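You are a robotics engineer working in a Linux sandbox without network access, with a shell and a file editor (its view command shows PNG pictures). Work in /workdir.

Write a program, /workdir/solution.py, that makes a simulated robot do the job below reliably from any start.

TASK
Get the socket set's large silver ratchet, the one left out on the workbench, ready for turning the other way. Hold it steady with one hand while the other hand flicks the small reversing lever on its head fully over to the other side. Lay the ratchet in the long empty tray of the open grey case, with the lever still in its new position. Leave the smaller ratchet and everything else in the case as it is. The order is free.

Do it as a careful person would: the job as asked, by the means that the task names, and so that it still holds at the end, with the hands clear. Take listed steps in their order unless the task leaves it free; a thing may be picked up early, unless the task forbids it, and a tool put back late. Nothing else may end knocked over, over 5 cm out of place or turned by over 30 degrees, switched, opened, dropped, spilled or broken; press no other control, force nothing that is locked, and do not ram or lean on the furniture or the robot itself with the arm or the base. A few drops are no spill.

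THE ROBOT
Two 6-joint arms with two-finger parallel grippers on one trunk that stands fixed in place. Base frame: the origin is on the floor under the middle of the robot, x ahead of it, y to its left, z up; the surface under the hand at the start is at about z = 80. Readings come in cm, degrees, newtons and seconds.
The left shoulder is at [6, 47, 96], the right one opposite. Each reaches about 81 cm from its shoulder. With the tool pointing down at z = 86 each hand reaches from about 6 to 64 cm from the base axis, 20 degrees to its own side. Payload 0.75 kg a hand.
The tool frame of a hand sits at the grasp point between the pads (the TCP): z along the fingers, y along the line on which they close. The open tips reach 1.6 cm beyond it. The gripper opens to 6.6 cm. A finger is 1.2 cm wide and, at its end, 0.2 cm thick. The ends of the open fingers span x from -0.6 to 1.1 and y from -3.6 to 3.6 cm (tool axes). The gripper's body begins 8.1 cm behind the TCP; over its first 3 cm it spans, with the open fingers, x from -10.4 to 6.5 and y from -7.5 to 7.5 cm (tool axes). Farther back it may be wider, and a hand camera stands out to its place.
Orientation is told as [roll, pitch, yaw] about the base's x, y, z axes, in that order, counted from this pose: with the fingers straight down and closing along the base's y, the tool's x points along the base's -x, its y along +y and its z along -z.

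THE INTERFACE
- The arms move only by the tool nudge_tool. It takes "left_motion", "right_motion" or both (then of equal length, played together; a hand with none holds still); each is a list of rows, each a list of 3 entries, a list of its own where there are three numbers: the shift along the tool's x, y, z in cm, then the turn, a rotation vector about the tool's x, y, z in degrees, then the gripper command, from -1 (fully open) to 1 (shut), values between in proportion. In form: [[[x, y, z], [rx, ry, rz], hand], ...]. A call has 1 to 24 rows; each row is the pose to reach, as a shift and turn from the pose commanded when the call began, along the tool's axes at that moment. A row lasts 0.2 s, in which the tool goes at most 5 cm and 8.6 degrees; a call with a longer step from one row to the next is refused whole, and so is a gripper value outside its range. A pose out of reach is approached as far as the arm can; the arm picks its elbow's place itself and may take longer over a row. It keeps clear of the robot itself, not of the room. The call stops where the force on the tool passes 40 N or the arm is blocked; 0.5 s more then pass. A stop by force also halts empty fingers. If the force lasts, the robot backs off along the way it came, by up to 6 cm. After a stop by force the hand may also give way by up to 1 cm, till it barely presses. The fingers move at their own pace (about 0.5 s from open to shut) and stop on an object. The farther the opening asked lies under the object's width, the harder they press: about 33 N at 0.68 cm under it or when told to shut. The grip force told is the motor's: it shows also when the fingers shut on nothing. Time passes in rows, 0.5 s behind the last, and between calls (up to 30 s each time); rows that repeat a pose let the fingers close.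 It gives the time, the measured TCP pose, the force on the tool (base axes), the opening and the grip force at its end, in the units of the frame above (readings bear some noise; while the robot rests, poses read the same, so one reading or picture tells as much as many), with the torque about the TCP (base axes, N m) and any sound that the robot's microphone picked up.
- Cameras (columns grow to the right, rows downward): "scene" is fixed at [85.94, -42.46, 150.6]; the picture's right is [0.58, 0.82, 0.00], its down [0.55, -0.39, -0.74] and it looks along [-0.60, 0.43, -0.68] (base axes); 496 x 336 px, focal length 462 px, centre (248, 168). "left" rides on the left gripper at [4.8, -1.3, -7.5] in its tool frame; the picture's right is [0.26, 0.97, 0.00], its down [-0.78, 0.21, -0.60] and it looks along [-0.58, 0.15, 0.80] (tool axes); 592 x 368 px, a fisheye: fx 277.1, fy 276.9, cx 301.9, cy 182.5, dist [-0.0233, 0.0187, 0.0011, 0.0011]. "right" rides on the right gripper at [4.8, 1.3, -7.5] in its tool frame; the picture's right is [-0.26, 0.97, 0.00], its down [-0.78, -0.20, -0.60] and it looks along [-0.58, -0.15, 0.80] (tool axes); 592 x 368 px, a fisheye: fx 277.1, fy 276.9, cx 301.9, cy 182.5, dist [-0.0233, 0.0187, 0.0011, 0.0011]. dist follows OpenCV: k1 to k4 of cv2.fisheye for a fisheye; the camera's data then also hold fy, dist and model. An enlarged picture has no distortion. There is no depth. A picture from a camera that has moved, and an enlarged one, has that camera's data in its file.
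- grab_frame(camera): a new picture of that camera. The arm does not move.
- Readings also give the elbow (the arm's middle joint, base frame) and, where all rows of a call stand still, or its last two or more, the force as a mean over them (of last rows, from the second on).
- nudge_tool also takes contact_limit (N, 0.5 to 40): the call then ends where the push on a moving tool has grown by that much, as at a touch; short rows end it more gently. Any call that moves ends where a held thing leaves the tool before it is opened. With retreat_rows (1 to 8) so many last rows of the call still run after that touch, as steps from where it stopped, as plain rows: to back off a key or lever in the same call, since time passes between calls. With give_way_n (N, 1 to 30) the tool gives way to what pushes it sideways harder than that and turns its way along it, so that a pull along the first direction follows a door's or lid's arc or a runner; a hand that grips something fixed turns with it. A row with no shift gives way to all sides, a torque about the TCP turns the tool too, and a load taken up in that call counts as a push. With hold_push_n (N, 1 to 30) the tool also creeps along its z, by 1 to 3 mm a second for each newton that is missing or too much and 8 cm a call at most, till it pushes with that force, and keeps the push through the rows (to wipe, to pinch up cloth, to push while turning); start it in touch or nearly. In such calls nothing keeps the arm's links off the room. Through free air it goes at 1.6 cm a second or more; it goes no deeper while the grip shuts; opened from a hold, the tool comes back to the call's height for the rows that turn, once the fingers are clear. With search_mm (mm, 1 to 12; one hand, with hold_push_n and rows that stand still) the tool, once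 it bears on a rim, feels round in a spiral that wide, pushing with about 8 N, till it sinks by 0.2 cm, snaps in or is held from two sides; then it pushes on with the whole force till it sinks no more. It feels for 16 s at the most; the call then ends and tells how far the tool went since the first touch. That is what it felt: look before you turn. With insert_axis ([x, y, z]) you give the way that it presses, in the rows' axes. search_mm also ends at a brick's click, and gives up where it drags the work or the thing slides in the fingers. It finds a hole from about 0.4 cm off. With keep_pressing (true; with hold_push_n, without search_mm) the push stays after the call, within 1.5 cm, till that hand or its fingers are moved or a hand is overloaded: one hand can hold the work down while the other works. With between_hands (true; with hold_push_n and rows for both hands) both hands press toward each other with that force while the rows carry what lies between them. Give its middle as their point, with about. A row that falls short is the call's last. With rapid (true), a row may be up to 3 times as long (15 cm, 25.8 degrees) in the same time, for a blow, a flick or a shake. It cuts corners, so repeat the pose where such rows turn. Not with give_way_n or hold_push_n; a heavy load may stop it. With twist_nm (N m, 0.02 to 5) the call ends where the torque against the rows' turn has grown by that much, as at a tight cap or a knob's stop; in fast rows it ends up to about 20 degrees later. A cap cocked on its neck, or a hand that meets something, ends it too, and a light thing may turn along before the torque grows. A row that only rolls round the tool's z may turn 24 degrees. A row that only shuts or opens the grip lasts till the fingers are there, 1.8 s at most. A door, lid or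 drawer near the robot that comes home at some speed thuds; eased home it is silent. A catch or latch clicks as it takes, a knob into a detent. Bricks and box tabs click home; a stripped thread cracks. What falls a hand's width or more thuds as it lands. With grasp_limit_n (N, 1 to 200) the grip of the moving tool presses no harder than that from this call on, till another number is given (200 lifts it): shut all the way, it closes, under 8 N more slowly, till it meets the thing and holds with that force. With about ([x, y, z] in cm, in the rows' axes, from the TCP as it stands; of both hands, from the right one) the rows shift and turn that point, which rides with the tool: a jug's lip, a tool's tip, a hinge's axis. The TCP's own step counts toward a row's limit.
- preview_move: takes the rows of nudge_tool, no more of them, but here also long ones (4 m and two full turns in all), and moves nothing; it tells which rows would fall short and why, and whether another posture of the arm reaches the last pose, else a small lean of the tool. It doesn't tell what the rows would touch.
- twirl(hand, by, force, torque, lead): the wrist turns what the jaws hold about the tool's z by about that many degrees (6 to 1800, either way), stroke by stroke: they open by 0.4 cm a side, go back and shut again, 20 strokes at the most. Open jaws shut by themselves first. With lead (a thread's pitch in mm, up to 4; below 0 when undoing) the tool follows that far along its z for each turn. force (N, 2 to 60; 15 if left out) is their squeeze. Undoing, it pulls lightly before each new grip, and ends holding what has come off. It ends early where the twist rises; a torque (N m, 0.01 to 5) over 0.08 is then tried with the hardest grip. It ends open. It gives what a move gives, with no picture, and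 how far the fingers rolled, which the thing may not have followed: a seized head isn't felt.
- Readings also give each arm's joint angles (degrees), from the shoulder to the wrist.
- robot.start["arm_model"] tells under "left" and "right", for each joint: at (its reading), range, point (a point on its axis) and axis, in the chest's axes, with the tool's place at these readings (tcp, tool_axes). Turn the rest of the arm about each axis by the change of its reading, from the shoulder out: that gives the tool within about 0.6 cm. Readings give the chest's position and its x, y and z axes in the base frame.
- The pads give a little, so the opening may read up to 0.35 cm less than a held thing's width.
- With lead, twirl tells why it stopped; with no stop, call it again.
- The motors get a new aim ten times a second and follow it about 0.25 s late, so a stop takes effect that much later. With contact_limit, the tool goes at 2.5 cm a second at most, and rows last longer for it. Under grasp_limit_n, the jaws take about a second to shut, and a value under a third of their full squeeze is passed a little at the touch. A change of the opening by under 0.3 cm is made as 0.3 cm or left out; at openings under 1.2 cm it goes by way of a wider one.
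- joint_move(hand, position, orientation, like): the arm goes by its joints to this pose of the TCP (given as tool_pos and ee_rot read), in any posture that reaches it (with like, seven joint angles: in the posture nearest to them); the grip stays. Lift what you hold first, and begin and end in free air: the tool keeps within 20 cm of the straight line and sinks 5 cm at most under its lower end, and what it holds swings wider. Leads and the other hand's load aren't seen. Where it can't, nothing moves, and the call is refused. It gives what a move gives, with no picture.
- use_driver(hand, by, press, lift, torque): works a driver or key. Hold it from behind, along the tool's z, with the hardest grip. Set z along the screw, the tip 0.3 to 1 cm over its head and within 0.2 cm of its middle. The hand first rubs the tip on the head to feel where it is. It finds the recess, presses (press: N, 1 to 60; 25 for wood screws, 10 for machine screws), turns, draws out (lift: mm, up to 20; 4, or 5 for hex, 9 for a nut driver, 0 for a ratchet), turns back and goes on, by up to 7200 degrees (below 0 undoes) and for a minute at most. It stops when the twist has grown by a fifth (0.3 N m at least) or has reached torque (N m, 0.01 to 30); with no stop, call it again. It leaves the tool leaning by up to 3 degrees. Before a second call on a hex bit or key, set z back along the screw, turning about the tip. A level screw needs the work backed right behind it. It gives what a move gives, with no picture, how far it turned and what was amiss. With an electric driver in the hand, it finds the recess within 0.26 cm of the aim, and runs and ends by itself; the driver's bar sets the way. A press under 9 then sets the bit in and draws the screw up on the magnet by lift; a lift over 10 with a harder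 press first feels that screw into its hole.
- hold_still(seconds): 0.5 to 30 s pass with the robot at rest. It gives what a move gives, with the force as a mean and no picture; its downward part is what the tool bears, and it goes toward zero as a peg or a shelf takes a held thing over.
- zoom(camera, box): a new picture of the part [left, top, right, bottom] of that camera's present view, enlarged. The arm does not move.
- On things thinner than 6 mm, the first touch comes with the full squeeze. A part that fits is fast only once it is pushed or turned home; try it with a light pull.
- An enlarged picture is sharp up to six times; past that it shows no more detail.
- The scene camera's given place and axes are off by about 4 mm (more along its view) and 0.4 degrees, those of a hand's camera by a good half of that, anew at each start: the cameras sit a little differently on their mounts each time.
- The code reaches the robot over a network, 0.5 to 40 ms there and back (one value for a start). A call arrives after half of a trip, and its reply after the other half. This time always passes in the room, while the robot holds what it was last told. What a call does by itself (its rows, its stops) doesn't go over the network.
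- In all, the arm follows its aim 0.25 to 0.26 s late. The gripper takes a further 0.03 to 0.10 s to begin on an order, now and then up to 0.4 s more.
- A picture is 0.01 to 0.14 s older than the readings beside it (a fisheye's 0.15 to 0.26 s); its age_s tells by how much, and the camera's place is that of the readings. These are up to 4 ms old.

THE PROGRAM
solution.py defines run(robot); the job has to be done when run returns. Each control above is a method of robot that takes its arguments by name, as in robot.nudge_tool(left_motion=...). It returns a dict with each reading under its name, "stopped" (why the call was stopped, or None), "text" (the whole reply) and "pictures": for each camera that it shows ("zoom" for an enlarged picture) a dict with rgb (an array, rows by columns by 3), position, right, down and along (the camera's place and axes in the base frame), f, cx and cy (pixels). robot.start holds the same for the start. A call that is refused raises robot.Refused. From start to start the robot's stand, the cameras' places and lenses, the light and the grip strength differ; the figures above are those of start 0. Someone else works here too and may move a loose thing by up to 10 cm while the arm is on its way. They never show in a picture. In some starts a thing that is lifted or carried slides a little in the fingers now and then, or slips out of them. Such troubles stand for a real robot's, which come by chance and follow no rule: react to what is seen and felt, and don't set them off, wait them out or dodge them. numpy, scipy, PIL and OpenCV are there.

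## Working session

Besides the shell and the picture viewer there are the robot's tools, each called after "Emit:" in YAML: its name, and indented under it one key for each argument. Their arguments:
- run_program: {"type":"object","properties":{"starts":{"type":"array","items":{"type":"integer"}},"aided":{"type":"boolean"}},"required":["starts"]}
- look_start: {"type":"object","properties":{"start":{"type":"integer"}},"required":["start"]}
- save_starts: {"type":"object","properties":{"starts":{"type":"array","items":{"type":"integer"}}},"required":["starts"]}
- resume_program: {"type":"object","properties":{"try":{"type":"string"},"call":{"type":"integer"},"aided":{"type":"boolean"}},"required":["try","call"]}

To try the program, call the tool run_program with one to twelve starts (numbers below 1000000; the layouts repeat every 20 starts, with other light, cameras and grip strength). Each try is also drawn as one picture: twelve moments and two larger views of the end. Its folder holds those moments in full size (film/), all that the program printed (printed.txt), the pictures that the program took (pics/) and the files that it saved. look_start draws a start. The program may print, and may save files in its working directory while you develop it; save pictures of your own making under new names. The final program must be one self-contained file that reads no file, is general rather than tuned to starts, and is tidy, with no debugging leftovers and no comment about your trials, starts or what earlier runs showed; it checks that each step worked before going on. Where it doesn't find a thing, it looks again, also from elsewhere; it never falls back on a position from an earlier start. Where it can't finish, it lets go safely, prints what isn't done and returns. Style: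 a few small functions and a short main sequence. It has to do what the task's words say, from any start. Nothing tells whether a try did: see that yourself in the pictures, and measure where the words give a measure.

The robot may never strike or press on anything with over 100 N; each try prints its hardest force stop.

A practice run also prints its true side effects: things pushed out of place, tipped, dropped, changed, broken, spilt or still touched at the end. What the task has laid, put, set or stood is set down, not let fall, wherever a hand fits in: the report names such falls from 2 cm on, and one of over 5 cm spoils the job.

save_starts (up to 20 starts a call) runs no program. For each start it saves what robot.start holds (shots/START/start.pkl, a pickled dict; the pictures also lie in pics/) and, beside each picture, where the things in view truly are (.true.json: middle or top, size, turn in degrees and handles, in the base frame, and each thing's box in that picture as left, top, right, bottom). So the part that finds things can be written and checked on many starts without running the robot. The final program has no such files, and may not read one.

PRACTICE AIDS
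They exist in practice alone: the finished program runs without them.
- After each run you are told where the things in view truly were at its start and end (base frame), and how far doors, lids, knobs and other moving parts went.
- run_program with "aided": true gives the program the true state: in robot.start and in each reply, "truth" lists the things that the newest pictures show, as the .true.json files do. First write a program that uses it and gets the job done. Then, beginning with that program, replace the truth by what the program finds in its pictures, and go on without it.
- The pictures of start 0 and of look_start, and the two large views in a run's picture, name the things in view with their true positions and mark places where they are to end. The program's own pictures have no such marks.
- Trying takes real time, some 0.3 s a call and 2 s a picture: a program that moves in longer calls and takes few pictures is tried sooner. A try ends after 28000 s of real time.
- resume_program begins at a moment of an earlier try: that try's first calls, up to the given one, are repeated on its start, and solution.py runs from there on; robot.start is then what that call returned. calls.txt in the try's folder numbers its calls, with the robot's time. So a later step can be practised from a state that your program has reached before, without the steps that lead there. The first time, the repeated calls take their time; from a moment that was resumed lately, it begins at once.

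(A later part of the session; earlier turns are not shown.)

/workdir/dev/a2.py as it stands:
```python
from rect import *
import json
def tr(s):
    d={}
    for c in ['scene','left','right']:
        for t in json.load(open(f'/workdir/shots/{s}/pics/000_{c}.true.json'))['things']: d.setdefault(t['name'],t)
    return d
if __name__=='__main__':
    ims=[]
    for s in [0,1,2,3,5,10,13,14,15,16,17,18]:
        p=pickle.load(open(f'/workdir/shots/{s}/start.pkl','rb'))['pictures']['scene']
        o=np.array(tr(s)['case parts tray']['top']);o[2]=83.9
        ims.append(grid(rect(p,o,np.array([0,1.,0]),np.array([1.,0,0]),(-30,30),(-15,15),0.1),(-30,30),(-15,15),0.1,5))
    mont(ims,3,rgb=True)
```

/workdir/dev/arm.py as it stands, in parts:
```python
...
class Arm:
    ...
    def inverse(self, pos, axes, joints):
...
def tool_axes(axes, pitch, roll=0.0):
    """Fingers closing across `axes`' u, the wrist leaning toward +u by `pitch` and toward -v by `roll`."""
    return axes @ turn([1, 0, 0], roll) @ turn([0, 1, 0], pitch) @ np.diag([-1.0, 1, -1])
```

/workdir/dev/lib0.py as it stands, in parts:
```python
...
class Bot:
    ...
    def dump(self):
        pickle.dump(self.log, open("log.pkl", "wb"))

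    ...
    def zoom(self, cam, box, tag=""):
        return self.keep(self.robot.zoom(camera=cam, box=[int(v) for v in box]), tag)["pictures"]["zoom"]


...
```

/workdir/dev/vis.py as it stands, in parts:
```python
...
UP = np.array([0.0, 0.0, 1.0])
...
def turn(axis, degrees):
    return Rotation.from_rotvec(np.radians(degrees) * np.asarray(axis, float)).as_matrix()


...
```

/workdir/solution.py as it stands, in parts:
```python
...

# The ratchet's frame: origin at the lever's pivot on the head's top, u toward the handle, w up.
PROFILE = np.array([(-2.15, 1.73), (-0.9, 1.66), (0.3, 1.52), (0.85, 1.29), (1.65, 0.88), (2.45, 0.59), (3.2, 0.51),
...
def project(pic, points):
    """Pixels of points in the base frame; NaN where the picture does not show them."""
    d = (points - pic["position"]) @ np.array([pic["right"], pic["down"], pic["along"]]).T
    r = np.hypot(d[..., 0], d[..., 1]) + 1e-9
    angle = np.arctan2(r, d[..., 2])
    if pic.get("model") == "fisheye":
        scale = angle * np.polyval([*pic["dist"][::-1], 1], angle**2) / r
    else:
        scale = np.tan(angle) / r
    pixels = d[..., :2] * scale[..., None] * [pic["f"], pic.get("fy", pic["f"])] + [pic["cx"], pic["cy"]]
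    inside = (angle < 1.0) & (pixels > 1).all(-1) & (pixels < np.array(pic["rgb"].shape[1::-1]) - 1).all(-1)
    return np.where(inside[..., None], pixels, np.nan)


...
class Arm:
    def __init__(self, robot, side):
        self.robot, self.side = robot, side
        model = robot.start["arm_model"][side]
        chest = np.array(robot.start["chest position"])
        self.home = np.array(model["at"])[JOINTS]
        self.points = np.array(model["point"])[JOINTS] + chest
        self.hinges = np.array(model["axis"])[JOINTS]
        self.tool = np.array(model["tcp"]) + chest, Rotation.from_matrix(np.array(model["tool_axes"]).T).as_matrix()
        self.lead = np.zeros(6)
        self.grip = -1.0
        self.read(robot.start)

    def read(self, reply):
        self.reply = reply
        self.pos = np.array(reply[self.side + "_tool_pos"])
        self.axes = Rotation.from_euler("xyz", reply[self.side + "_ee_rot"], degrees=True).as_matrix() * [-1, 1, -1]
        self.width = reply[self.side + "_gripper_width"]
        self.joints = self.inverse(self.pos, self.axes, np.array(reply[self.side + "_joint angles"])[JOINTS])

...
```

View /workdir/pics/m.png

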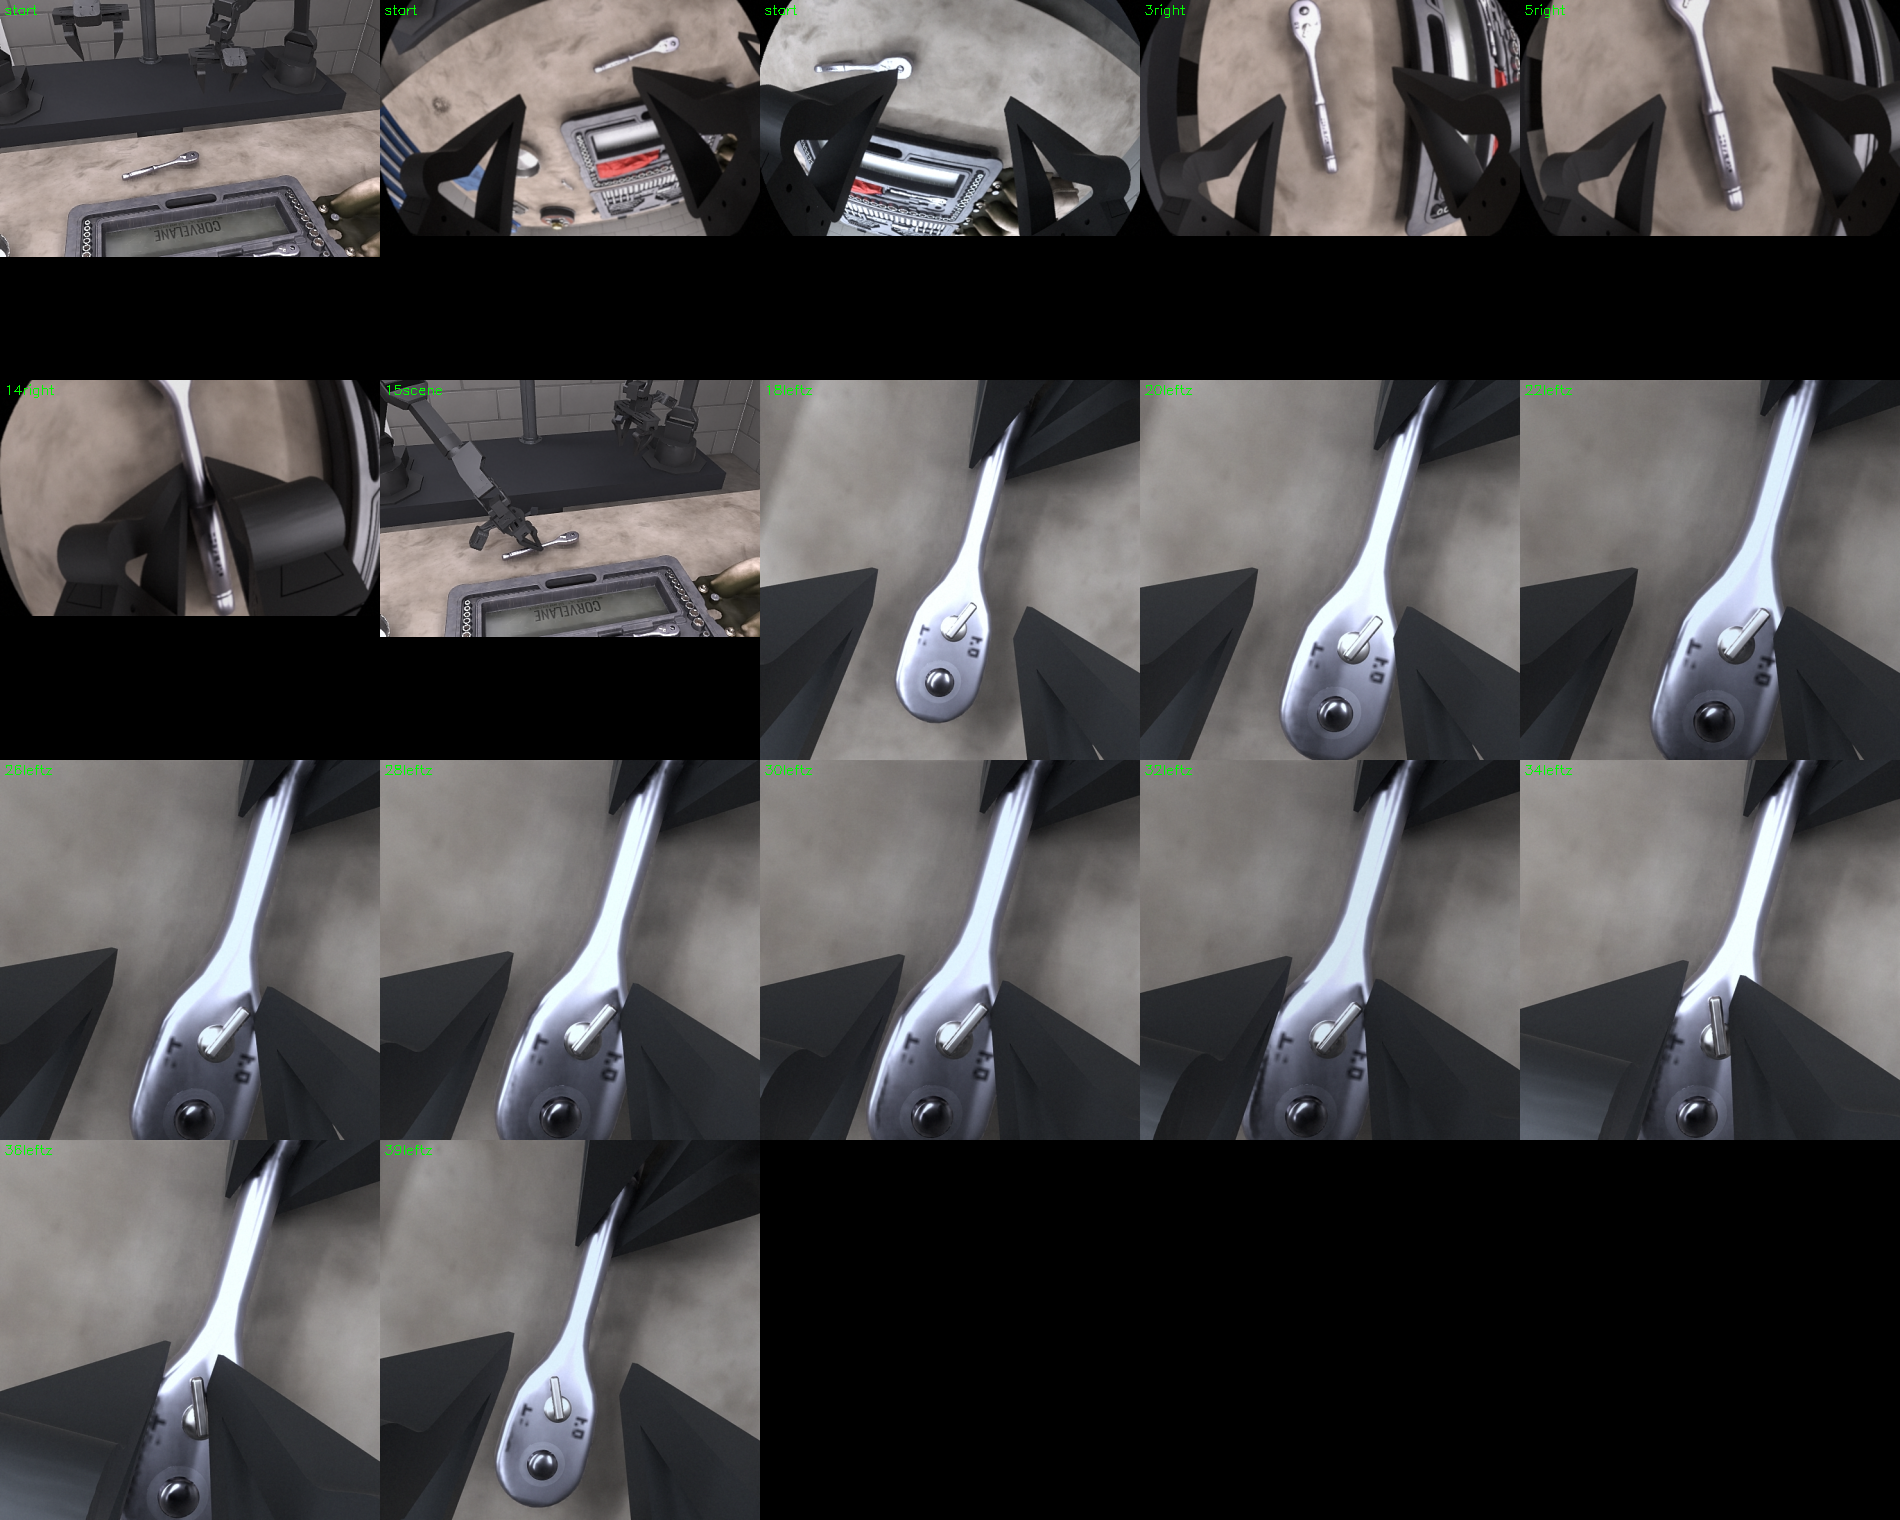

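```bash
cd /workdir/dev; cat vis.py arm.py > va.py; cat > a5.py <<'E'
from va import *
import pickle
np.set_printoptions(precision=0,suppress=True,linewidth=200)
class Rb: start=pickle.load(open('/workdir/shots/0/start.pkl','rb'))
R=Arm(Rb,'right');L=Arm(Rb,'left')
def sol(a,pos,axes,seed):
    W=pos-20*axes[:,2]; d=np.linalg.norm(W-a.points[1])
    q=np.array(seed,float)
    if d<60.3:
        for _ in range(4): q=a.inverse(pos,axes,q)
    return round(d,1),q
for piv,tray in (((33.4,-8.3),(56.9,-10)),((33.4,-3.3),(56.9,-5)),((38.4,-3.3),(61.9,-5)),((38.4,1.7),(61.9,0)),((43.4,-13.3),(66.9,-15))):
    A=turn(UP,-80); o=np.r_[piv,82.4]
    print(piv,tray,'left',sol(L,o+[0,2,7],tool_axes(A@turn(UP,180),22),[50,37,81,15,42,143]))
    for roll in (0,8,16,22):
        g=sol(R,o+A@[7.2,0,-0.5],tool_axes(A,30,roll),[45,32,99,43,30,83])
        T=turn(UP,-93)
        t=[sol(R,np.r_[tray,87.7]+[0,-sh-0.9,0],tool_axes(T,30,roll),[35,50,40,20,50,100])[0] for sh in (0,3,5.5)]
        print('   roll',roll,g,'tray',*t)
E
python3 a5.py | sed 's/np.float64//g; s/array//g'
```

```text
(33.4, -8.3) (56.9, -10) left ((54.1), ([ 60.,  40.,  65.,   9.,  55., 157.]))
   roll 0 ((37.5), ([ 36.,  23., 115.,  47.,  38.,  79.])) tray 57.5 56.2 55.2
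   roll 8 ((35.3), ([ 37.,  20., 120.,  53.,  29.,  70.])) tray 55.4 54.0 53.0
   roll 16 ((33.2), ([ 39.,  19., 125.,  67.,  20.,  54.])) tray 53.3 51.9 50.8
   roll 22 ((31.7), ([ 41.,  18., 128.,  88.,  15.,  31.])) tray 51.8 50.4 49.3
(33.4, -3.3) (56.9, -5) left ((50.0), ([ 57.,  31.,  80.,  11.,  49., 152.]))
   roll 0 ((40.6), ([ 41.,  27., 107.,  44.,  38.,  88.])) tray 59.9 58.4 57.2
   roll 8 ((38.6), ([ 43.,  24., 112.,  48.,  28.,  81.])) tray 57.9 56.4 55.2
   roll 16 ((36.6), ([ 45.,  23., 117.,  58.,  19.,  69.])) tray 56.0 54.4 53.1
   roll 22 ((35.2), ([ 47.,  22., 120.,  76.,  12.,  49.])) tray 54.6 52.9 51.6
(38.4, -3.3) (61.9, -5) left ((52.8), ([ 53.,  37.,  70.,  12.,  54., 147.]))
   roll 0 ((44.5), ([37., 32., 97., 40., 44., 89.])) tray 64.2 62.8 61.7
   roll 8 ((42.3), ([ 39.,  30., 103.,  43.,  34.,  83.])) tray 62.1 60.7 59.6
   roll 16 ((40.3), ([ 40.,  27., 108.,  50.,  24.,  73.])) tray 60.1 58.6 57.4
   roll 22 ((38.8), ([ 41.,  26., 112.,  62.,  17.,  59.])) tray 58.7 57.1 55.9
(38.4, 1.7) (61.9, 0) left ((49.0), ([ 49.,  29.,  83.,  15.,  49., 141.]))
   roll 0 ((47.7), ([42., 37., 87., 37., 45., 97.])) tray 66.7 65.1 63.9
   roll 8 ((45.6), ([44., 34., 93., 38., 35., 93.])) tray 64.8 63.2 61.9
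   roll 16 ((43.6), ([45., 32., 99., 41., 24., 86.])) tray 62.9 61.2 59.9
   roll 22 ((42.2), ([ 47.,  31., 103.,  47.,  17.,  78.])) tray 61.5 59.8 58.4
(43.4, -13.3) (66.9, -15) left ((63.5), ([ 50.,  37.,  81.,  15.,  42., 143.]))
   roll 0 ((43.8), ([23., 31., 99., 39., 50., 77.])) tray 64.6 63.7 63.0
   roll 8 ((41.5), ([ 23.,  28., 105.,  45.,  41.,  68.])) tray 62.4 61.4 60.7
   roll 16 ((39.2), ([ 24.,  26., 111.,  54.,  32.,  56.])) tray 60.2 59.2 58.4
   roll 22 ((37.5), ([ 25.,  25., 115.,  65.,  26.,  42.])) tray 58.5 57.5 56.7
```

```bash
cd /workdir/dev; cat > main.py <<'E'
"""Reverse the large ratchet and lay it in the long tray of the socket set's case.

One hand holds the ratchet by its neck on the bench. The other sets a fingertip beside the reversing lever and
sweeps it over by closing its gripper. Things are found by matching their outlines to the edges in the pictures.
Lengths are in cm, angles in degrees.
"""
import cv2
import numpy as np
from scipy.spatial.transform import Rotation

X, Y, Z = np.eye(3)
BENCH = 80.0

# The ratchet's frame: origin at the lever's pivot, x toward the handle, z out of the head's top.
HALF_WIDTHS = [(-2.15, 1.73), (-0.9, 1.66), (0.3, 1.52), (0.85, 1.29), (1.65, 0.88), (2.45, 0.59), (3.2, 0.51),
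               (5.0, 0.51), (7.0, 0.51), (8.2, 0.76), (15.7, 0.76)]
MIDDLE = np.array([6.3, 0.0, -0.7])
NECK = np.array([6.6, 0.0, -0.7])
MIDDLE_HEIGHT, SLOPE = 1.3, 3.3  # as it lies on its square drive and its handle's end
LEVER_THROW = 24

# The tray's frame: origin in the middle of its opening, x along it to the right, y toward the case's hinge.
RIM_HEIGHT, TRAY_DEPTH, CASE_FRONT, CASE_SIDE = 3.9, 3.1, -10.7, 25.5

# The hands.
OPEN = 6.6
PAD = np.array([0.15, 0.0, 0.75])  # where the neck lies between the fingers
HOLD_LEAN, FLICK_LEAN = 30, 22  # away from each other, so that both hands fit
WRIST_LENGTH, EASY_REACH, FULL_REACH = 20.0, 58.3, 59.7


class Trouble(Exception):
    """A step did not work."""


def require(condition, trouble):
    if not condition:
        raise Trouble(trouble)


# ---------------------------------------------------------------- geometry

def turn(axis, degrees):
    return Rotation.from_rotvec(np.multiply(axis, degrees), degrees=True).as_matrix()


def rotation_vector(matrix):
    return Rotation.from_matrix(matrix).as_rotvec(degrees=True)


class Frame:
    """A place and its axes; `@` takes points or frames from inside it to the outside."""

    def __init__(self, pos, axes=np.eye(3)):
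        self.pos, self.axes = np.array(pos, float), axes
        self.yaw = np.degrees(np.arctan2(axes[1, 0], axes[0, 0]))

    def __matmul__(self, other):
        if isinstance(other, Frame):
            return Frame(self @ other.pos, self.axes @ other.axes)
        return self.pos + np.asarray(other) @ self.axes.T

    def __add__(self, shift):
        return Frame(self.pos + shift, self.axes)

    def inverse(self):
        return Frame(-self.pos @ self.axes, self.axes.T)

    def at_height(self, z):
        return self + (z - self.pos[2]) * Z


def lying(middle, yaw):
    """The frame of a ratchet that lies lever up."""
    return Frame(middle, turn(Z, yaw) @ turn(Y, SLOPE)) @ Frame(-MIDDLE)


def hand_at(point, tool_point, yaw, lean, roll=0):
    """The pose that has `tool_point` at `point`, with the wrist leaning toward `yaw` and rolled about that line."""
    return Frame(point, turn(Z, yaw) @ turn(X, roll) @ turn(Y, lean + 180)) @ Frame(-tool_point)


# ---------------------------------------------------------------- outlines

def arc(x, radius, z, first=0, last=360):
    angles = np.radians(np.linspace(first, last, 25))
    return np.c_[x + radius * np.cos(angles), radius * np.sin(angles), np.full(25, z)]


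def box(x0, x1, y0, y1):
    return [(x0, y0, 0), (x1, y0, 0), (x1, y1, 0), (x0, y1, 0), (x0, y0, 0)]


def mirrored(line):
    return [np.array(line), np.array(line) * [1, -1, 1]]


def finger_lines(width):
    tip = [(0.92, 0.9, 0.1), (0.65, 0.17, 1.6), (0.65, 0, 1.6), (-0.35, 0, 1.6), (-0.54, 0, 0.1)]
    return mirrored(tip + Y * width / 2)


FLANK = np.array([(x, y, np.interp(x, [0.5, 3.0], [-0.4, -0.7])) for x, y in HALF_WIDTHS])
NOSE = [arc(-2.15, 1.73, -0.4, 90, 270), arc(-2.15, 0.57, 0.05)]
RATCHET = mirrored(FLANK) + NOSE + [arc(15.7, 0.76, -0.7, -90, 90)]
HEAD = mirrored(FLANK[:8]) + NOSE + [arc(0, 0.5, 0, 70, 290)]
AROUND_RATCHET = mirrored([(-4.8, 0, 0), (-3.9, 2.3, 0), (0.5, 2.5, 0), (3.5, 1.5, 0), (17.4, 1.6, 0), (17.4, 0, 0)])
CASE = [box(-19, 19, -5, 5), box(-4.5, 4.5, -8.5, -5.9), [(-23, CASE_FRONT, 0), (23, CASE_FRONT, 0)],
        *([(side, 5, 0), (side, -8.5, 0)] for side in (-CASE_SIDE, CASE_SIDE))]
PLAIN_IN_CASE = [box(-15, -11, -1, 2), box(10, 14, -1, 2), [(-22, -9.6, 0), (22, -9.6, 0)]]


def dotted(lines, spacing):
    """Evenly spaced points on polylines, and the lines' directions there."""
    points, tangents = [], []
    for line in map(np.asarray, lines):
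        steps = np.diff(line, axis=0)
        ends = np.r_[0, np.cumsum(np.linalg.norm(steps, axis=1))]
        at = np.arange(spacing / 2, ends[-1], spacing)
        k = np.searchsorted(ends, at) - 1
        tangents.append(steps[k] / np.diff(ends)[k, None])
        points.append(line[k] + tangents[-1] * (at - ends[k])[:, None])
    return np.vstack(points), np.vstack(tangents)


# ---------------------------------------------------------------- seeing

def project(pic, points):
    """The pixels of points; NaN where the picture does not show them."""
    rays = (points - pic["position"]) @ np.array([pic["right"], pic["down"], pic["along"]]).T
    aside = np.hypot(rays[..., 0], rays[..., 1]) + 1e-9
    angle = np.arctan2(aside, rays[..., 2])
    radius = angle * np.polyval([*pic["dist"][::-1], 1], angle**2) if pic.get("model") == "fisheye" else np.tan(angle)
    pixels = rays[..., :2] * (radius / aside)[..., None] * [pic["f"], pic.get("fy", pic["f"])] + [pic["cx"], pic["cy"]]
    shown = (angle < 1.0) & (pixels > 1).all(-1) & (pixels < np.array(pic["rgb"].shape[1::-1]) - 1).all(-1)
    return np.where(shown[..., None], pixels, np.nan)


def colours(pic, grid):
    """Log brightness, blueness and greenness at a grid of points."""
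    r, g, b = cv2.split(np.log(cv2.GaussianBlur(pic["rgb"].astype(np.float32), (0, 0), 0.8) + 30))
    pixels = project(pic, grid).astype(np.float32) - 0.5
    values = cv2.remap(cv2.merge([(r + g + b) / 3, 2 * (b - r), 2 * g - r - b]), np.nan_to_num(pixels), None, 1)
    return np.where(np.isnan(pixels[..., :1]), np.float32("nan"), values)


def edges(image):
    """Cosine and sine of twice the edges' direction, and their strength, all limited to 1."""
    gx, gy = (np.nan_to_num(cv2.Sobel(image, cv2.CV_32F, *order, scale=0.125)) for order in ((1, 0), (0, 1)))
    xx, yy, xy = (gx * gx).sum(2), (gy * gy).sum(2), (gx * gy).sum(2)
    return [cv2.GaussianBlur(part / (xx + yy + 0.04**2), (0, 0), 0.8) for part in (yy - xx, -2 * xy, xx + yy)]


def search(pic, lines, plain, centre, span, yaws, cell, allowed=lambda places: True):
    """Score, place and yaw of the level pose with the most edges on `lines` and the fewest on `plain`."""
    (points, tangents), (blanks, _) = dotted(lines, cell / 2), dotted(plain, cell / 2)
    margin = int(np.linalg.norm(np.vstack([points, blanks]), axis=1).max() / cell) + 2
    ticks = cell * np.arange(-int(span / cell) - margin, int(span / cell) + margin + 1)
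    grid = centre + ticks[None, :, None] * X + ticks[:, None, None] * Y
    size, inner = (cv2.getOptimalDFTSize(len(ticks)),) * 2, (slice(margin, len(ticks) - margin),) * 2
    spectra = [np.fft.rfft2(part, size) for part in edges(colours(pic, grid))]
    mask, found = allowed(grid[inner]), []
    for yaw in yaws:
        twice = 2 * (np.arctan2(tangents[:, 1], tangents[:, 0]) + np.radians(yaw))
        total = 0
        for spectrum, dots, weight in zip(spectra, (points, points, blanks), (np.cos(twice), np.sin(twice), -0.6)):
            kernel = np.zeros(size, np.float32)
            columns, rows, _ = np.rint(turn(Z, yaw) @ dots.T / cell).astype(int)
            np.add.at(kernel, (rows, columns), weight / len(dots))
            total = total + spectrum * np.fft.rfft2(kernel).conj()
        scores = np.fft.irfft2(total, size)[inner] * mask
        found.append((scores.max(), grid[inner].reshape(-1, 3)[scores.argmax()], yaw))
    return max(found, key=lambda match: match[0])


def fit(pic, lines, guess, doubt, first, last):
    """Pull an outline onto the edges within `first`, in the end `last` cm of it.

    `doubt` is how far the guess may be off along and about its own axes. Gives the frame and the share of the
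    outline in view that lies on an edge.
    """
    points, tangents = dotted(lines, last / 2)
    offsets, prior, change, frame = np.linspace(-1, 1, 41), np.diag(np.power(doubt, -2.0)), np.zeros(6), guess
    for width in np.geomspace(first, last, 10):
        dots = frame @ points
        normals = np.cross(tangents @ frame.axes.T, dots - pic["position"])
        normals /= np.linalg.norm(normals, axis=1, keepdims=True)
        profiles = colours(pic, dots[:, None] + normals[:, None] * width * offsets[:, None])
        slopes = np.nan_to_num((np.gradient(profiles, width * offsets, axis=1) ** 2).sum(2))
        votes = (slopes / (slopes + (0.15 / last) ** 2)) ** 2 * np.exp(-2 * offsets**2)
        misses = width * (votes @ offsets) / (votes.sum(1) + 1e-6)
        effects = np.c_[normals @ guess.axes, np.radians(np.cross(points, normals @ frame.axes))]
        weighted = effects.T * votes.max(1) * 25 / last**2 / len(points)
        change += np.linalg.solve(weighted @ effects + prior, weighted @ misses - prior @ change)
        frame = guess @ Frame(change[:3], turn(change[3:], 1))
    shown = ~np.isnan(profiles).any((1, 2))
    return frame, np.mean(votes.max(1)[shown] > 0.1) if shown.mean() > 0.3 else 0.0


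def search_ratchet(pic, centre, span, yaws, cell, allowed=lambda places: True):
    lines, plain = ([line - MIDDLE for line in group] for group in (RATCHET, AROUND_RATCHET))
    score, middle, yaw = search(pic, lines, plain, centre, span, yaws, cell, allowed)
    return lying(middle, yaw), score


def lever_angle(pic, ratchet):
    """The direction from the pivot along which the lever's two long edges show best."""
    bar = np.linspace(0.55, 1.1, 12)[:, None, None] * X + np.linspace(-0.22, 0.22, 23)[None, :, None] * Y + 0.2 * Z
    angles = np.arange(-32, 33, 2)
    strips = colours(pic, np.vstack([ratchet @ (bar @ turn(Z, angle).T) for angle in angles]))[..., 0]
    steps = np.abs(np.diff(strips.reshape(len(angles), *bar.shape[:2]).mean(1)))
    contrast = np.sqrt(steps[:, :9].sum(1) * steps[:, -9:].sum(1))
    require(contrast.max() > 0.02, "the lever cannot be made out")
    return angles[contrast.argmax()]


# ---------------------------------------------------------------- moving

class Arm:
    """One arm. Its joints rest short of their command by a friction lag, which is learned and commanded on top."""

    JOINTS = [0, 1, 3, 4, 5, 6]
    USUAL_LAG = np.array([0.15, 0.8, 0.5, 0.15, 0.35, 0.2])

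    def __init__(self, robot, side):
        self.robot, self.side, self.sign = robot, side, 1 if side == "left" else -1
        model, chest = robot.start["arm_model"][side], np.array(robot.start["chest position"])
        self.home, self.hinges = np.array(model["at"])[self.JOINTS], np.array(model["axis"])[self.JOINTS]
        self.pivots = np.array(model["point"])[self.JOINTS] + chest
        self.home_tool = Frame(model["tcp"] + chest, Rotation.from_matrix(np.array(model["tool_axes"]).T).as_matrix())
        self.read(robot.start)
        self.command, self.opening = self.joints, OPEN
        self.lag_down, self.lag_up = -self.USUAL_LAG, self.USUAL_LAG

    def read(self, reply):
        axes = Rotation.from_euler("xyz", reply[self.side + "_ee_rot"], degrees=True).as_matrix() @ turn(Y, 180)
        self.tool, self.width = Frame(reply[self.side + "_tool_pos"], axes), reply[self.side + "_gripper_width"]
        self.joints = self.solve(self.tool, np.array(reply[self.side + "_joint angles"])[self.JOINTS])

    def forward(self, joints):
        """The tool's frame at these joint angles, and its motion for a degree of each joint."""
        link, pivots, hinges = Frame([0, 0, 0]), [], []
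        for pivot, hinge, angle in zip(self.pivots, self.hinges, joints - self.home):
            pivots.append(link @ pivot)
            hinges.append(link.axes @ hinge)
            link = link @ Frame(pivot, turn(hinge, angle)) @ Frame(-pivot)
        tool = link @ self.home_tool
        return tool, np.c_[np.radians(np.cross(hinges, tool.pos - pivots)), hinges].T

    def solve(self, goal, joints):
        for _ in range(25):
            tool, jacobian = self.forward(joints)
            miss = np.r_[goal.pos - tool.pos, rotation_vector(goal.axes @ tool.axes.T)]
            if np.abs(miss).max() < 1e-3:
                break
            step = np.linalg.solve(jacobian.T @ jacobian + 1e-5 * np.eye(6), jacobian.T @ miss)
            joints = joints + step * 10 / max(10, np.abs(step).max())
        return joints

    def reach(self, goal):
        return np.linalg.norm(goal @ (-WRIST_LENGTH * Z) - self.pivots[1])

    def reachable(self, goal):
        """The goal, with the tool leaning outward as far as the arm's length calls for."""
        for _ in range(60):
            if self.reach(goal) <= FULL_REACH:
                return goal
            axis = np.cross(goal.axes @ Z, goal.pos - self.pivots[1])
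            goal = Frame(goal.pos, turn(axis / np.linalg.norm(axis), 0.5) @ goal.axes)
        raise Trouble(f"the {self.side} arm does not reach far enough")

    def send(self, commands, **options):
        origin, rows = self.forward(self.command)[0].inverse(), []
        for command in commands:
            row = origin @ self.forward(command)[0]
            rows.append([row.pos.tolist(), rotation_vector(row.axes).tolist(), 1 - 2 * self.opening / OPEN])
        reply = self.robot.nudge_tool(**{self.side + "_motion": rows}, **options)
        self.read(reply)
        self.command = self.joints if reply["stopped"] else commands[-1]
        return reply

    def move(self, goal, step=2.0):
        """Go straight to the goal, by `step` a row at most."""
        goal, start, joints = self.reachable(goal), self.tool, self.joints
        swing = rotation_vector(goal.axes @ start.axes.T)
        count = int(max(np.linalg.norm(goal.pos - start.pos) / step, np.linalg.norm(swing) / 5)) + 1
        before, lag, commands = joints, self.command - joints, []
        for share in np.arange(1, min(count, 23) + 1) / count:
            ahead = self.solve(Frame(start.pos + share * (goal.pos - start.pos), turn(swing, share) @ start.axes), joints)
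            rate, joints = ahead - joints, ahead
            lag = np.where(rate * count > 0.12, np.maximum(lag, 0.8 * self.lag_up), lag)
            lag = np.where(rate * count < -0.12, np.minimum(lag, 0.8 * self.lag_down), lag)
            commands.append(joints + lag)
        reply = self.send(commands + commands[-1:])
        require(not reply["stopped"], reply["stopped"])
        moved = (self.joints - before) * np.sign(rate) > 0.3
        lag = np.clip(self.command - self.joints, -2 * self.USUAL_LAG, 2 * self.USUAL_LAG)
        self.lag_up = np.where(moved & (rate > 0), lag, self.lag_up)
        self.lag_down = np.where(moved & (rate < 0), lag, self.lag_down)
        if count > 23:
            self.move(goal, step)

    def touch_down(self, lowest, step=0.15):
        """Sink in small steps; True once the hand falls behind them because it bears on something."""
        behind = 0.0
        while behind < 0.22 and self.tool.pos[2] > lowest:
            height = self.tool.pos[2]
            self.move(self.tool + -step * Z)
            behind = max(0.0, behind + 0.7 * step - (height - self.tool.pos[2]))
        return behind >= 0.22

    def relax(self):
        """Stop pushing: put each joint's command in the middle of its friction band."""
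        self.send([self.joints + (self.lag_up + self.lag_down) / 2] * 2)

    def fingers(self, opening):
        self.opening = opening
        return self.send([self.command] * 3)

    def rise(self, z):
        if self.tool.pos[2] < z:
            self.move(self.tool.at_height(z), 1.0)

    def park(self):
        self.move(hand_at([26, 26 * self.sign, BENCH + 20], 0 * Z, 90 * self.sign, 15))

    def picture(self, around=None, radius=110):
        """A picture from the hand's camera, enlarged around a point if one is given."""
        if around is None:
            return self.robot.grab_frame(camera=self.side)["pictures"][self.side]
        lens = self.robot.start["pictures"][self.side]
        centre = project(lens, self.home_tool @ (self.tool.inverse() @ around))
        require(np.isfinite(centre).all(), "the ratchet is out of the camera's view")
        centre = np.clip(centre, radius, np.array(lens["rgb"].shape[1::-1]) - radius)
        corners = [int(value) for value in (*(centre - radius), *(centre + radius))]
        return self.robot.zoom(camera=self.side, box=corners)["pictures"]["zoom"]


# ---------------------------------------------------------------- the job's steps

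def scene_picture(robot):
    return robot.grab_frame(camera="scene")["pictures"]["scene"]


def find_tray(pic):
    score, place, yaw = search(pic, CASE, PLAIN_IN_CASE, [55, 0, BENCH + RIM_HEIGHT], 35, range(-150, -29, 2), 0.3)
    require(score > 0.3, "the case's tray is not in view")
    return Frame(place, turn(Z, yaw))


def find_ratchet(pic, tray):
    def outside_case(places):
        x, y, _ = np.moveaxis(tray.inverse() @ places, -1, 0)
        return (y < CASE_FRONT - 1) | (np.abs(x) > CASE_SIDE + 1)

    ratchet, score = search_ratchet(pic, [45, 0, BENCH + MIDDLE_HEIGHT], 40, range(-180, 180, 4), 0.25, outside_case)
    require(score > 0.22, "the ratchet is not in view")
    return ratchet


def see_ratchet(arm, ratchet, span, swing):
    """The ratchet's frame from a new picture of the hand's camera."""
    pic = arm.picture()
    ratchet, score = search_ratchet(pic, ratchet @ MIDDLE, span, ratchet.yaw + np.arange(-swing, swing + 1, 3), 0.12)
    ratchet, share = fit(pic, RATCHET, ratchet, [0.5, 0.5, 0.4, 0.5, 2, 3], 0.6, 0.15)
    require(score > 0.25 and share > 0.65, "the ratchet is not where it was seen")
    return ratchet


def holding(ratchet, roll):
    return hand_at(ratchet @ NECK, PAD, ratchet.yaw, HOLD_LEAN, roll)


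def in_tray(tray, shift):
    return lying(tray @ [shift, 0, MIDDLE_HEIGHT - TRAY_DEPTH], tray.yaw - 4)


def plan_laying(arm, tray):
    """The least roll of the hand and shift along the tray with which the arm reaches over the rim."""
    for roll, shift in ((0, 0), (0, 3), (5, 3), (10, 4), (14, 5), (17, 5.5), (20, 6)):
        if arm.reach(holding(in_tray(tray, shift), roll) + 5 * Z) < EASY_REACH:
            break
    return roll, shift


def grasp(arm, ratchet, roll):
    arm.fingers(OPEN)
    arm.move(holding(ratchet @ Frame(-3 * X), roll) + 14 * Z)
    ratchet = see_ratchet(arm, ratchet, 12, 45)
    for height in (8, 3):
        arm.move(holding(ratchet, roll) + height * Z)
        ratchet = see_ratchet(arm, ratchet, 2, 6)
    arm.fingers(3.0)
    goal = holding(ratchet, roll)
    arm.move(goal + 0.8 * Z, 0.6)
    require(arm.touch_down(goal.pos[2] - 0.9), "the fingers did not reach the bench")
    arm.fingers(0)
    arm.relax()
    return see_held(arm, ratchet)


def see_held(arm, ratchet):
    require(0.6 < arm.width < 1.7, "the ratchet is not in the hand")
    return see_ratchet(arm, ratchet, 2.5, 6)


def carry(arm, goal, clearance):
    """Lift the held ratchet, and take the hand over to above `goal`."""
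    arm.rise(goal.pos[2] + clearance)
    arm.move(goal + clearance * Z, 1.2)
    require(arm.width > 0.6, "the ratchet slipped out of the hand")


def set_down(arm, goal):
    arm.move(goal + 1.0 * Z, 0.6)
    require(arm.touch_down(goal.pos[2] - 1.2), "the ratchet did not come to rest")
    arm.relax()


def flicking(ratchet, spot, fingertip):
    return hand_at(ratchet @ spot, fingertip, ratchet.yaw + 180, FLICK_LEAN)


def bring_within_reach(holder, flicker, ratchet, tray, roll):
    """Set the held ratchet down, without letting go, where the other hand has reach and room for the lever."""
    x, y, _ = tray.inverse() @ (ratchet @ MIDDLE)
    for shift in range(0, 40, 2):
        goal = lying(tray @ [x - shift, min(y, CASE_FRONT - 10), MIDDLE_HEIGHT - RIM_HEIGHT], tray.yaw + 10)
        if flicker.reach(flicking(goal, 7 * Z, 0 * Z)) < EASY_REACH - 2:
            break
    if np.linalg.norm(goal.pos - ratchet.pos) < 3 and abs(goal.yaw - ratchet.yaw) < 12:
        return ratchet
    held = holder.tool.inverse() @ ratchet
    carry(holder, holding(goal, roll), 1.5)
    set_down(holder, holding(goal, roll))
    return see_held(holder, holder.tool @ held)


def see_head(arm, ratchet, first=0.5):
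    pic = arm.picture(arm.tool @ (2.5 * Z), 130)
    ratchet, share = fit(pic, HEAD, ratchet, [0.5, 0.5, 0.4, 0.5, 2, 3], first, 0.15)
    require(share > 0.65, "the ratchet's head cannot be made out")
    return ratchet, pic


def see_fingertip(arm, pic, side):
    """The low corner of one fingertip in the tool's frame, as the hand's camera sees it."""
    fingers, share = fit(pic, finger_lines(arm.width), arm.tool, [0.4, 0.4, 0.4, 0.1, 0.1, 0.1], 0.6, 0.1)
    require(share > 0.65, "the fingertips cannot be made out")
    return arm.tool.inverse() @ (fingers @ [-0.35, -side * arm.width / 2, 1.6])


def look_at_lever(arm, ratchet):
    arm.fingers(5.4)
    arm.move(flicking(ratchet, 5 * Z, 1.6 * Z))
    ratchet, pic = see_head(arm, ratchet, 1.0)
    return ratchet, pic, lever_angle(pic, ratchet)


def sweep_lever(arm, ratchet, fingertip, side):
    """Set a fingertip on the head at the lever's `side`, and close the gripper until the lever clicks over."""
    spot = np.array([0.8, 0.9 * side, 0])
    for height in (3.0, 1.3, 0.4):
        arm.move(flicking(ratchet, spot, fingertip) + height * Z, 0.6)
        ratchet, _ = see_head(arm, ratchet)
    arm.touch_down(flicking(ratchet, spot, fingertip).pos[2] - 0.2)
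    ratchet, _ = see_head(arm, ratchet)
    miss = ratchet.inverse() @ (arm.tool @ fingertip) - spot
    if np.abs(miss).max() < 0.45:
        start, clicked = arm.width, False
        for opening in np.arange(start - 1.0, 0.5, -0.4):
            clicked |= "click" in str(arm.fingers(opening).get("heard"))
            if clicked and start - opening > 2.4:
                break
        arm.fingers(arm.width + 0.8)
    arm.rise(arm.tool.pos[2] + 3)
    return ratchet


def flick(arm, ratchet):
    ratchet, pic, angle = look_at_lever(arm, ratchet)
    side = np.sign(angle)
    for _ in range(4):
        ratchet = sweep_lever(arm, ratchet, see_fingertip(arm, pic, side), side)
        ratchet, pic, angle = look_at_lever(arm, ratchet)
        if -side * angle >= LEVER_THROW - 6:
            arm.park()
            return ratchet
    raise Trouble("the lever did not go over")


def lay_in_tray(arm, ratchet, tray, roll, shift):
    carry(arm, holding(in_tray(tray, shift), roll), TRAY_DEPTH + 1.8)
    pic = arm.picture()
    scene_picture(arm.robot)
    set_down(arm, holding(in_tray(tray, shift), roll))
    scene_picture(arm.robot)
    arm.picture()
    arm.fingers(2.0)
    arm.rise(arm.tool.pos[2] + 6)
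    arm.fingers(OPEN)
    ratchet = in_tray(tray, shift)
    arm.move(holding(ratchet @ Frame(-4 * X), roll) + 10 * Z)
    ratchet = see_ratchet(arm, ratchet, 3, 9)
    pic = arm.picture(ratchet.pos, 70)
    ratchet, share = fit(pic, HEAD, ratchet, [0.5, 0.5, 0.4, 0.5, 2, 3], 0.4, 0.15)
    print("lever", lever_angle(pic, ratchet))
    arm.park()


def run(robot):
    holder, flicker = Arm(robot, "right"), Arm(robot, "left")
    flicker.park()
    holder.park()
    pic = scene_picture(robot)
    tray = find_tray(pic)
    roll, shift = plan_laying(holder, tray)
    ratchet = grasp(holder, find_ratchet(pic, tray), roll)
    ratchet = bring_within_reach(holder, flicker, ratchet, tray, roll)
    ratchet = flick(flicker, ratchet)
    lay_in_tray(holder, ratchet, tray, roll, shift)
E
cat > dbg.py <<'E'


import pickle as _pickle
np.set_printoptions(precision=2, suppress=True, linewidth=200)
_notes = []


def _note(*a):
    _notes.append(f"{len(_log):3d} " + " ".join(str(x) for x in a))


class _Logged:
    def __init__(self, robot):
        self._robot, self.start, self.Refused, self.seen = robot, robot.start, robot.Refused, {}

    def __getattr__(self, name):
        def call(**kw):
            r = getattr(self._robot, name)(**kw)
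            keep = dict(r); keep["args"] = kw
            _log.append((f"{len(_log)}{kw.get('camera', '')}" + ("z" if name == "zoom" else ""), keep))
            for t in r.get("truth") or []:
                s = None
                if t["name"] == "large ratchet": s = f"TRUE ratchet {t['centre']} {t['yaw']} {t['tilt']} {t['foot_top_z']}"
                if t["name"] == "large ratchet reversing lever": s = f"TRUE lever {t['pivot']} {t['axis']} {t['now']}"
                if s and self.seen.get(t["name"]) != s and name != "nudge_tool":
                    self.seen[t["name"]] = s; _note(s)
            extra = [(k, v) for k, v in r.items() if k in ("heard",) or "reach" in k or "clear" in k or "short" in k]
            if r["stopped"] or extra: _note("!!", r["stopped"], extra)
            return r
        return call


def _fmt(v):
    if isinstance(v, Frame): return f"<{v.pos} yaw {v.yaw:.1f} n {v.axes[:2, 2]}>"
    if isinstance(v, tuple): return " ".join(_fmt(x) for x in v)
    if isinstance(v, dict): return ""
    if isinstance(v, (float, np.floating)): return f"{v:.2f}"
    return str(v)


def _wrap(name):
    f = globals()[name]
    def g(*a, **k):
        try:
            r = f(*a, **k)
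        except Trouble as e:
            _note(name, "TROUBLE", e); raise
        extra = ""
        if name == "see_head" and "tip" in _state: extra = f"tip at {r[0].inverse() @ (a[0].tool @ _state['tip'])}"
        if name == "see_fingertip": _state["tip"] = r
        if name == "fit": _log.append((f"fit", {"fit": (a[1], r[0].pos, r[0].axes), "of": next(t for t, x in _log[::-1] if any(p is a[0] for p in x.get("pictures", {}).values()))})); _fits.append(_log.pop())
        _note(name, _fmt(r) if name != "see_head" else "", extra)
        return r
    globals()[name] = g


_state, _log, _fits = {}, [], []
for _n in "fit search_ratchet find_tray plan_laying lever_angle see_head see_fingertip grasp bring_within_reach flick".split():
    if _n in globals(): _wrap(_n)
_move, _fingers, _touch = Arm.move, Arm.fingers, Arm.touch_down


def _m(self, goal, *a, **k):
    _move(self, goal, *a, **k)
    _note("   ", self.side, "at", self.tool.pos, "miss", self.tool.pos - goal.pos, "lag", self.command - self.joints, "F", _log[-1][1][self.side + "_wrist_force"], "w", self.width)


def _f(self, w):
    r = _fingers(self, w)
    _note("   ", self.side, "fingers", round(w, 2), self.width, r[self.side + "_gripper_force"], self.tool.pos, r[self.side + "_wrist_force"])
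    return r


def _t(self, *a, **k):
    r = _touch(self, *a, **k)
    _note("touch", self.side, r, self.tool.pos, "lowest", _fmt(a[0]))
    return r


Arm.move, Arm.fingers, Arm.touch_down = _m, _f, _t
_run = run


def run(robot):
    _log.append(("start", robot.start))
    try:
        _run(_Logged(robot))
    finally:
        _pickle.dump(_log, open("log.pkl", "wb"))
        _pickle.dump(_fits, open("fits.pkl", "wb"))
        open("notes.txt", "w").write("\n".join(_notes) + "\n")
E
cat main.py dbg.py > ../solution.py
cat > t1.py <<'E'
import pickle,numpy as np
from main import *
from a2 import tr
import main
np.set_printoptions(precision=2,suppress=True,linewidth=200)
o=[]
for s in range(40):
    p=pickle.load(open(f'/workdir/shots/{s}/start.pkl','rb'))['pictures']['scene']
    T=tr(s)
    tray=find_tray(p)
    sr=main.search_ratchet; sc=[]
    def spy(*a):
        r=sr(*a); 
        far=sr(*a[:5],lambda P:a[5](P)&(np.linalg.norm(P-r[0]@MIDDLE,axis=-1)>12)); sc.extend([r[1],far[1]]); return r
    main.search_ratchet=spy
    try: r=find_ratchet(p,tray); e=np.linalg.norm((r.pos-T['large ratchet reversing lever']['pivot'])[:2])
    except Trouble: e=-1
    main.search_ratchet=sr
    o.append('%d: %.2f/%.2f e%.1f'%(s,*sc,e))
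print(' | '.join(o))
E
python3 t1.py
```

```text
0: 0.39/0.32 e0.7 | 1: 0.33/0.26 e1.2 | 2: 0.45/0.27 e1.1 | 3: 0.41/0.27 e1.9 | 4: 0.48/0.28 e0.4 | 5: 0.46/0.29 e0.7 | 6: 0.47/0.23 e0.4 | 7: 0.41/0.28 e1.1 | 8: 0.50/0.28 e0.7 | 9: 0.41/0.27 e1.4 | 10: 0.45/0.25 e1.1 | 11: 0.49/0.29 e1.0 | 12: 0.47/0.24 e0.5 | 13: 0.40/0.34 e0.4 | 14: 0.45/0.31 e0.9 | 15: 0.32/0.29 e1.5 | 16: 0.48/0.25 e0.3 | 17: 0.42/0.28 e1.7 | 18: 0.39/0.30 e2.0 | 19: 0.29/0.28 e17.3 | 20: 0.49/0.26 e0.2 | 21: 0.44/0.29 e1.6 | 22: 0.51/0.21 e0.2 | 23: 0.38/0.31 e0.8 | 24: 0.33/0.29 e1.6 | 25: 0.36/0.28 e1.8 | 26: 0.38/0.29 e1.7 | 27: 0.48/0.29 e1.7 | 28: 0.44/0.27 e1.5 | 29: 0.32/0.27 e0.9 | 30: 0.43/0.26 e1.7 | 31: 0.41/0.27 e2.0 | 32: 0.53/0.26 e1.0 | 33: 0.43/0.29 e1.8 | 34: 0.51/0.28 e0.6 | 35: 0.40/0.26 e0.7 | 36: 0.38/0.31 e1.6 | 37: 0.45/0.28 e1.2 | 38: 0.34/0.32 e0.8 | 39: 0.43/0.28 e0.7
```

Emit:
run_program:
  starts: [2]
  aided: true

```text
start 2: the program ran to its end; ended at 95 s after 76 calls; force stops 0; side effects: none; picture: runs/007_start2/film.png
truly, at the start (base frame, cm): large ratchet middle [39.5, -4.4, 81.3], turned -80.0 degrees; large ratchet reversing lever middle [38.3, 1.5, 82.5], turned to -24.0 degrees (shut -24.0, open 24.0); case parts tray top [61.9, 0.0, 80.8], turned -90.0 degrees; large ratchet release button middle [38.0, 3.8, 82.6], slid to -0.0 (shut 0.0, open 0.2); quarter drive socket middle [56.4, 22.0, 82.6], turned 98.0 degrees; quarter drive socket middle [57.8, 22.0, 82.6], turned -9.0 degrees; quarter drive socket middle [59.2, 22.0, 82.6], turned 36.0 degrees; quarter drive socket middle [60.7, 22.0, 82.6], turned -105.0 degrees; quarter drive socket middle [62.4, 22.0, 82.6], turned 90.0 degrees; flange nut middle [61.0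, 28.2, 82.3], turned -90.0 degrees; quarter drive socket middle [64.1, 22.0, 82.6], turned 88.0 degrees; wide stud washer middle [61.0, 28.2, 81.9], turned -90.0 degrees; quarter drive socket middle [56.4, -21.8, 82.6], turned -21.0 degrees; quarter drive socket middle [57.9, -21.8, 82.6], turned -173.0 degrees; quarter drive socket middle [66.0, 22.0, 82.6], turned 89.0 degrees; quarter drive socket middle [59.4, -21.8, 82.6], turned 159.0 degrees
truly, at the end (base frame, cm): large ratchet middle [64.0, -7.7, 82.0], turned -97.0 degrees; large ratchet reversing lever middle [65.4, -1.7, 82.7], turned to 24.0 degrees (shut -24.0, open 24.0); case parts tray top [62.0, 0.0, 80.8], turned -90.0 degrees; quarter drive socket middle [56.4, -21.8, 82.6], turned -21.0 degrees; quarter drive socket middle [56.4, 22.0, 82.6], turned 98.0 degrees; quarter drive socket middle [57.9, -21.8, 82.6], turned -173.0 degrees; quarter drive socket middle [57.8, 22.0, 82.6], turned -9.0 degrees; quarter drive socket middle [59.4, -21.8, 82.6], turned 159.0 degrees; quarter drive socket middle [59.2, 22.0, 82.6], turned 36.0 degrees; quarter drive socket middle [60.9, -21.8, 82.6], turned -12.0 degrees; quarter drive socket middle [60.7, 22.0, 82.6], turned -105.0 degrees; flange nut middle [61.0, 28.2, 82.3], turned -90.0 degrees; wide stud washer middle [61.0, 28.2, 81.9], turned -90.0 degrees; quarter drive socket middle [62.5, -21.8, 82.6], turned 81.0 degrees; quarter drive socket middle [62.4, 22.0, 82.6], turned 90.0 degrees; quarter drive socket middle [64.2, -21.8, 82.6], turned 153.0 degrees
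truly, parts that move: large ratchet reversing lever turns from -24 (shut) to 24 (open) degrees: -24 at the start, -24 to 24 on the way, 24 at the end; large ratchet release button slides from 0 (shut) to 2 (open) mm: -0 at the start, -0 to -0 on the way, -0 at the end; large ratchet square drive turns from 0 (shut) to 360 (open) degrees: 1.3 at the start, 1.3 to 1.3 on the way, 1.3 at the end
lever -16
```

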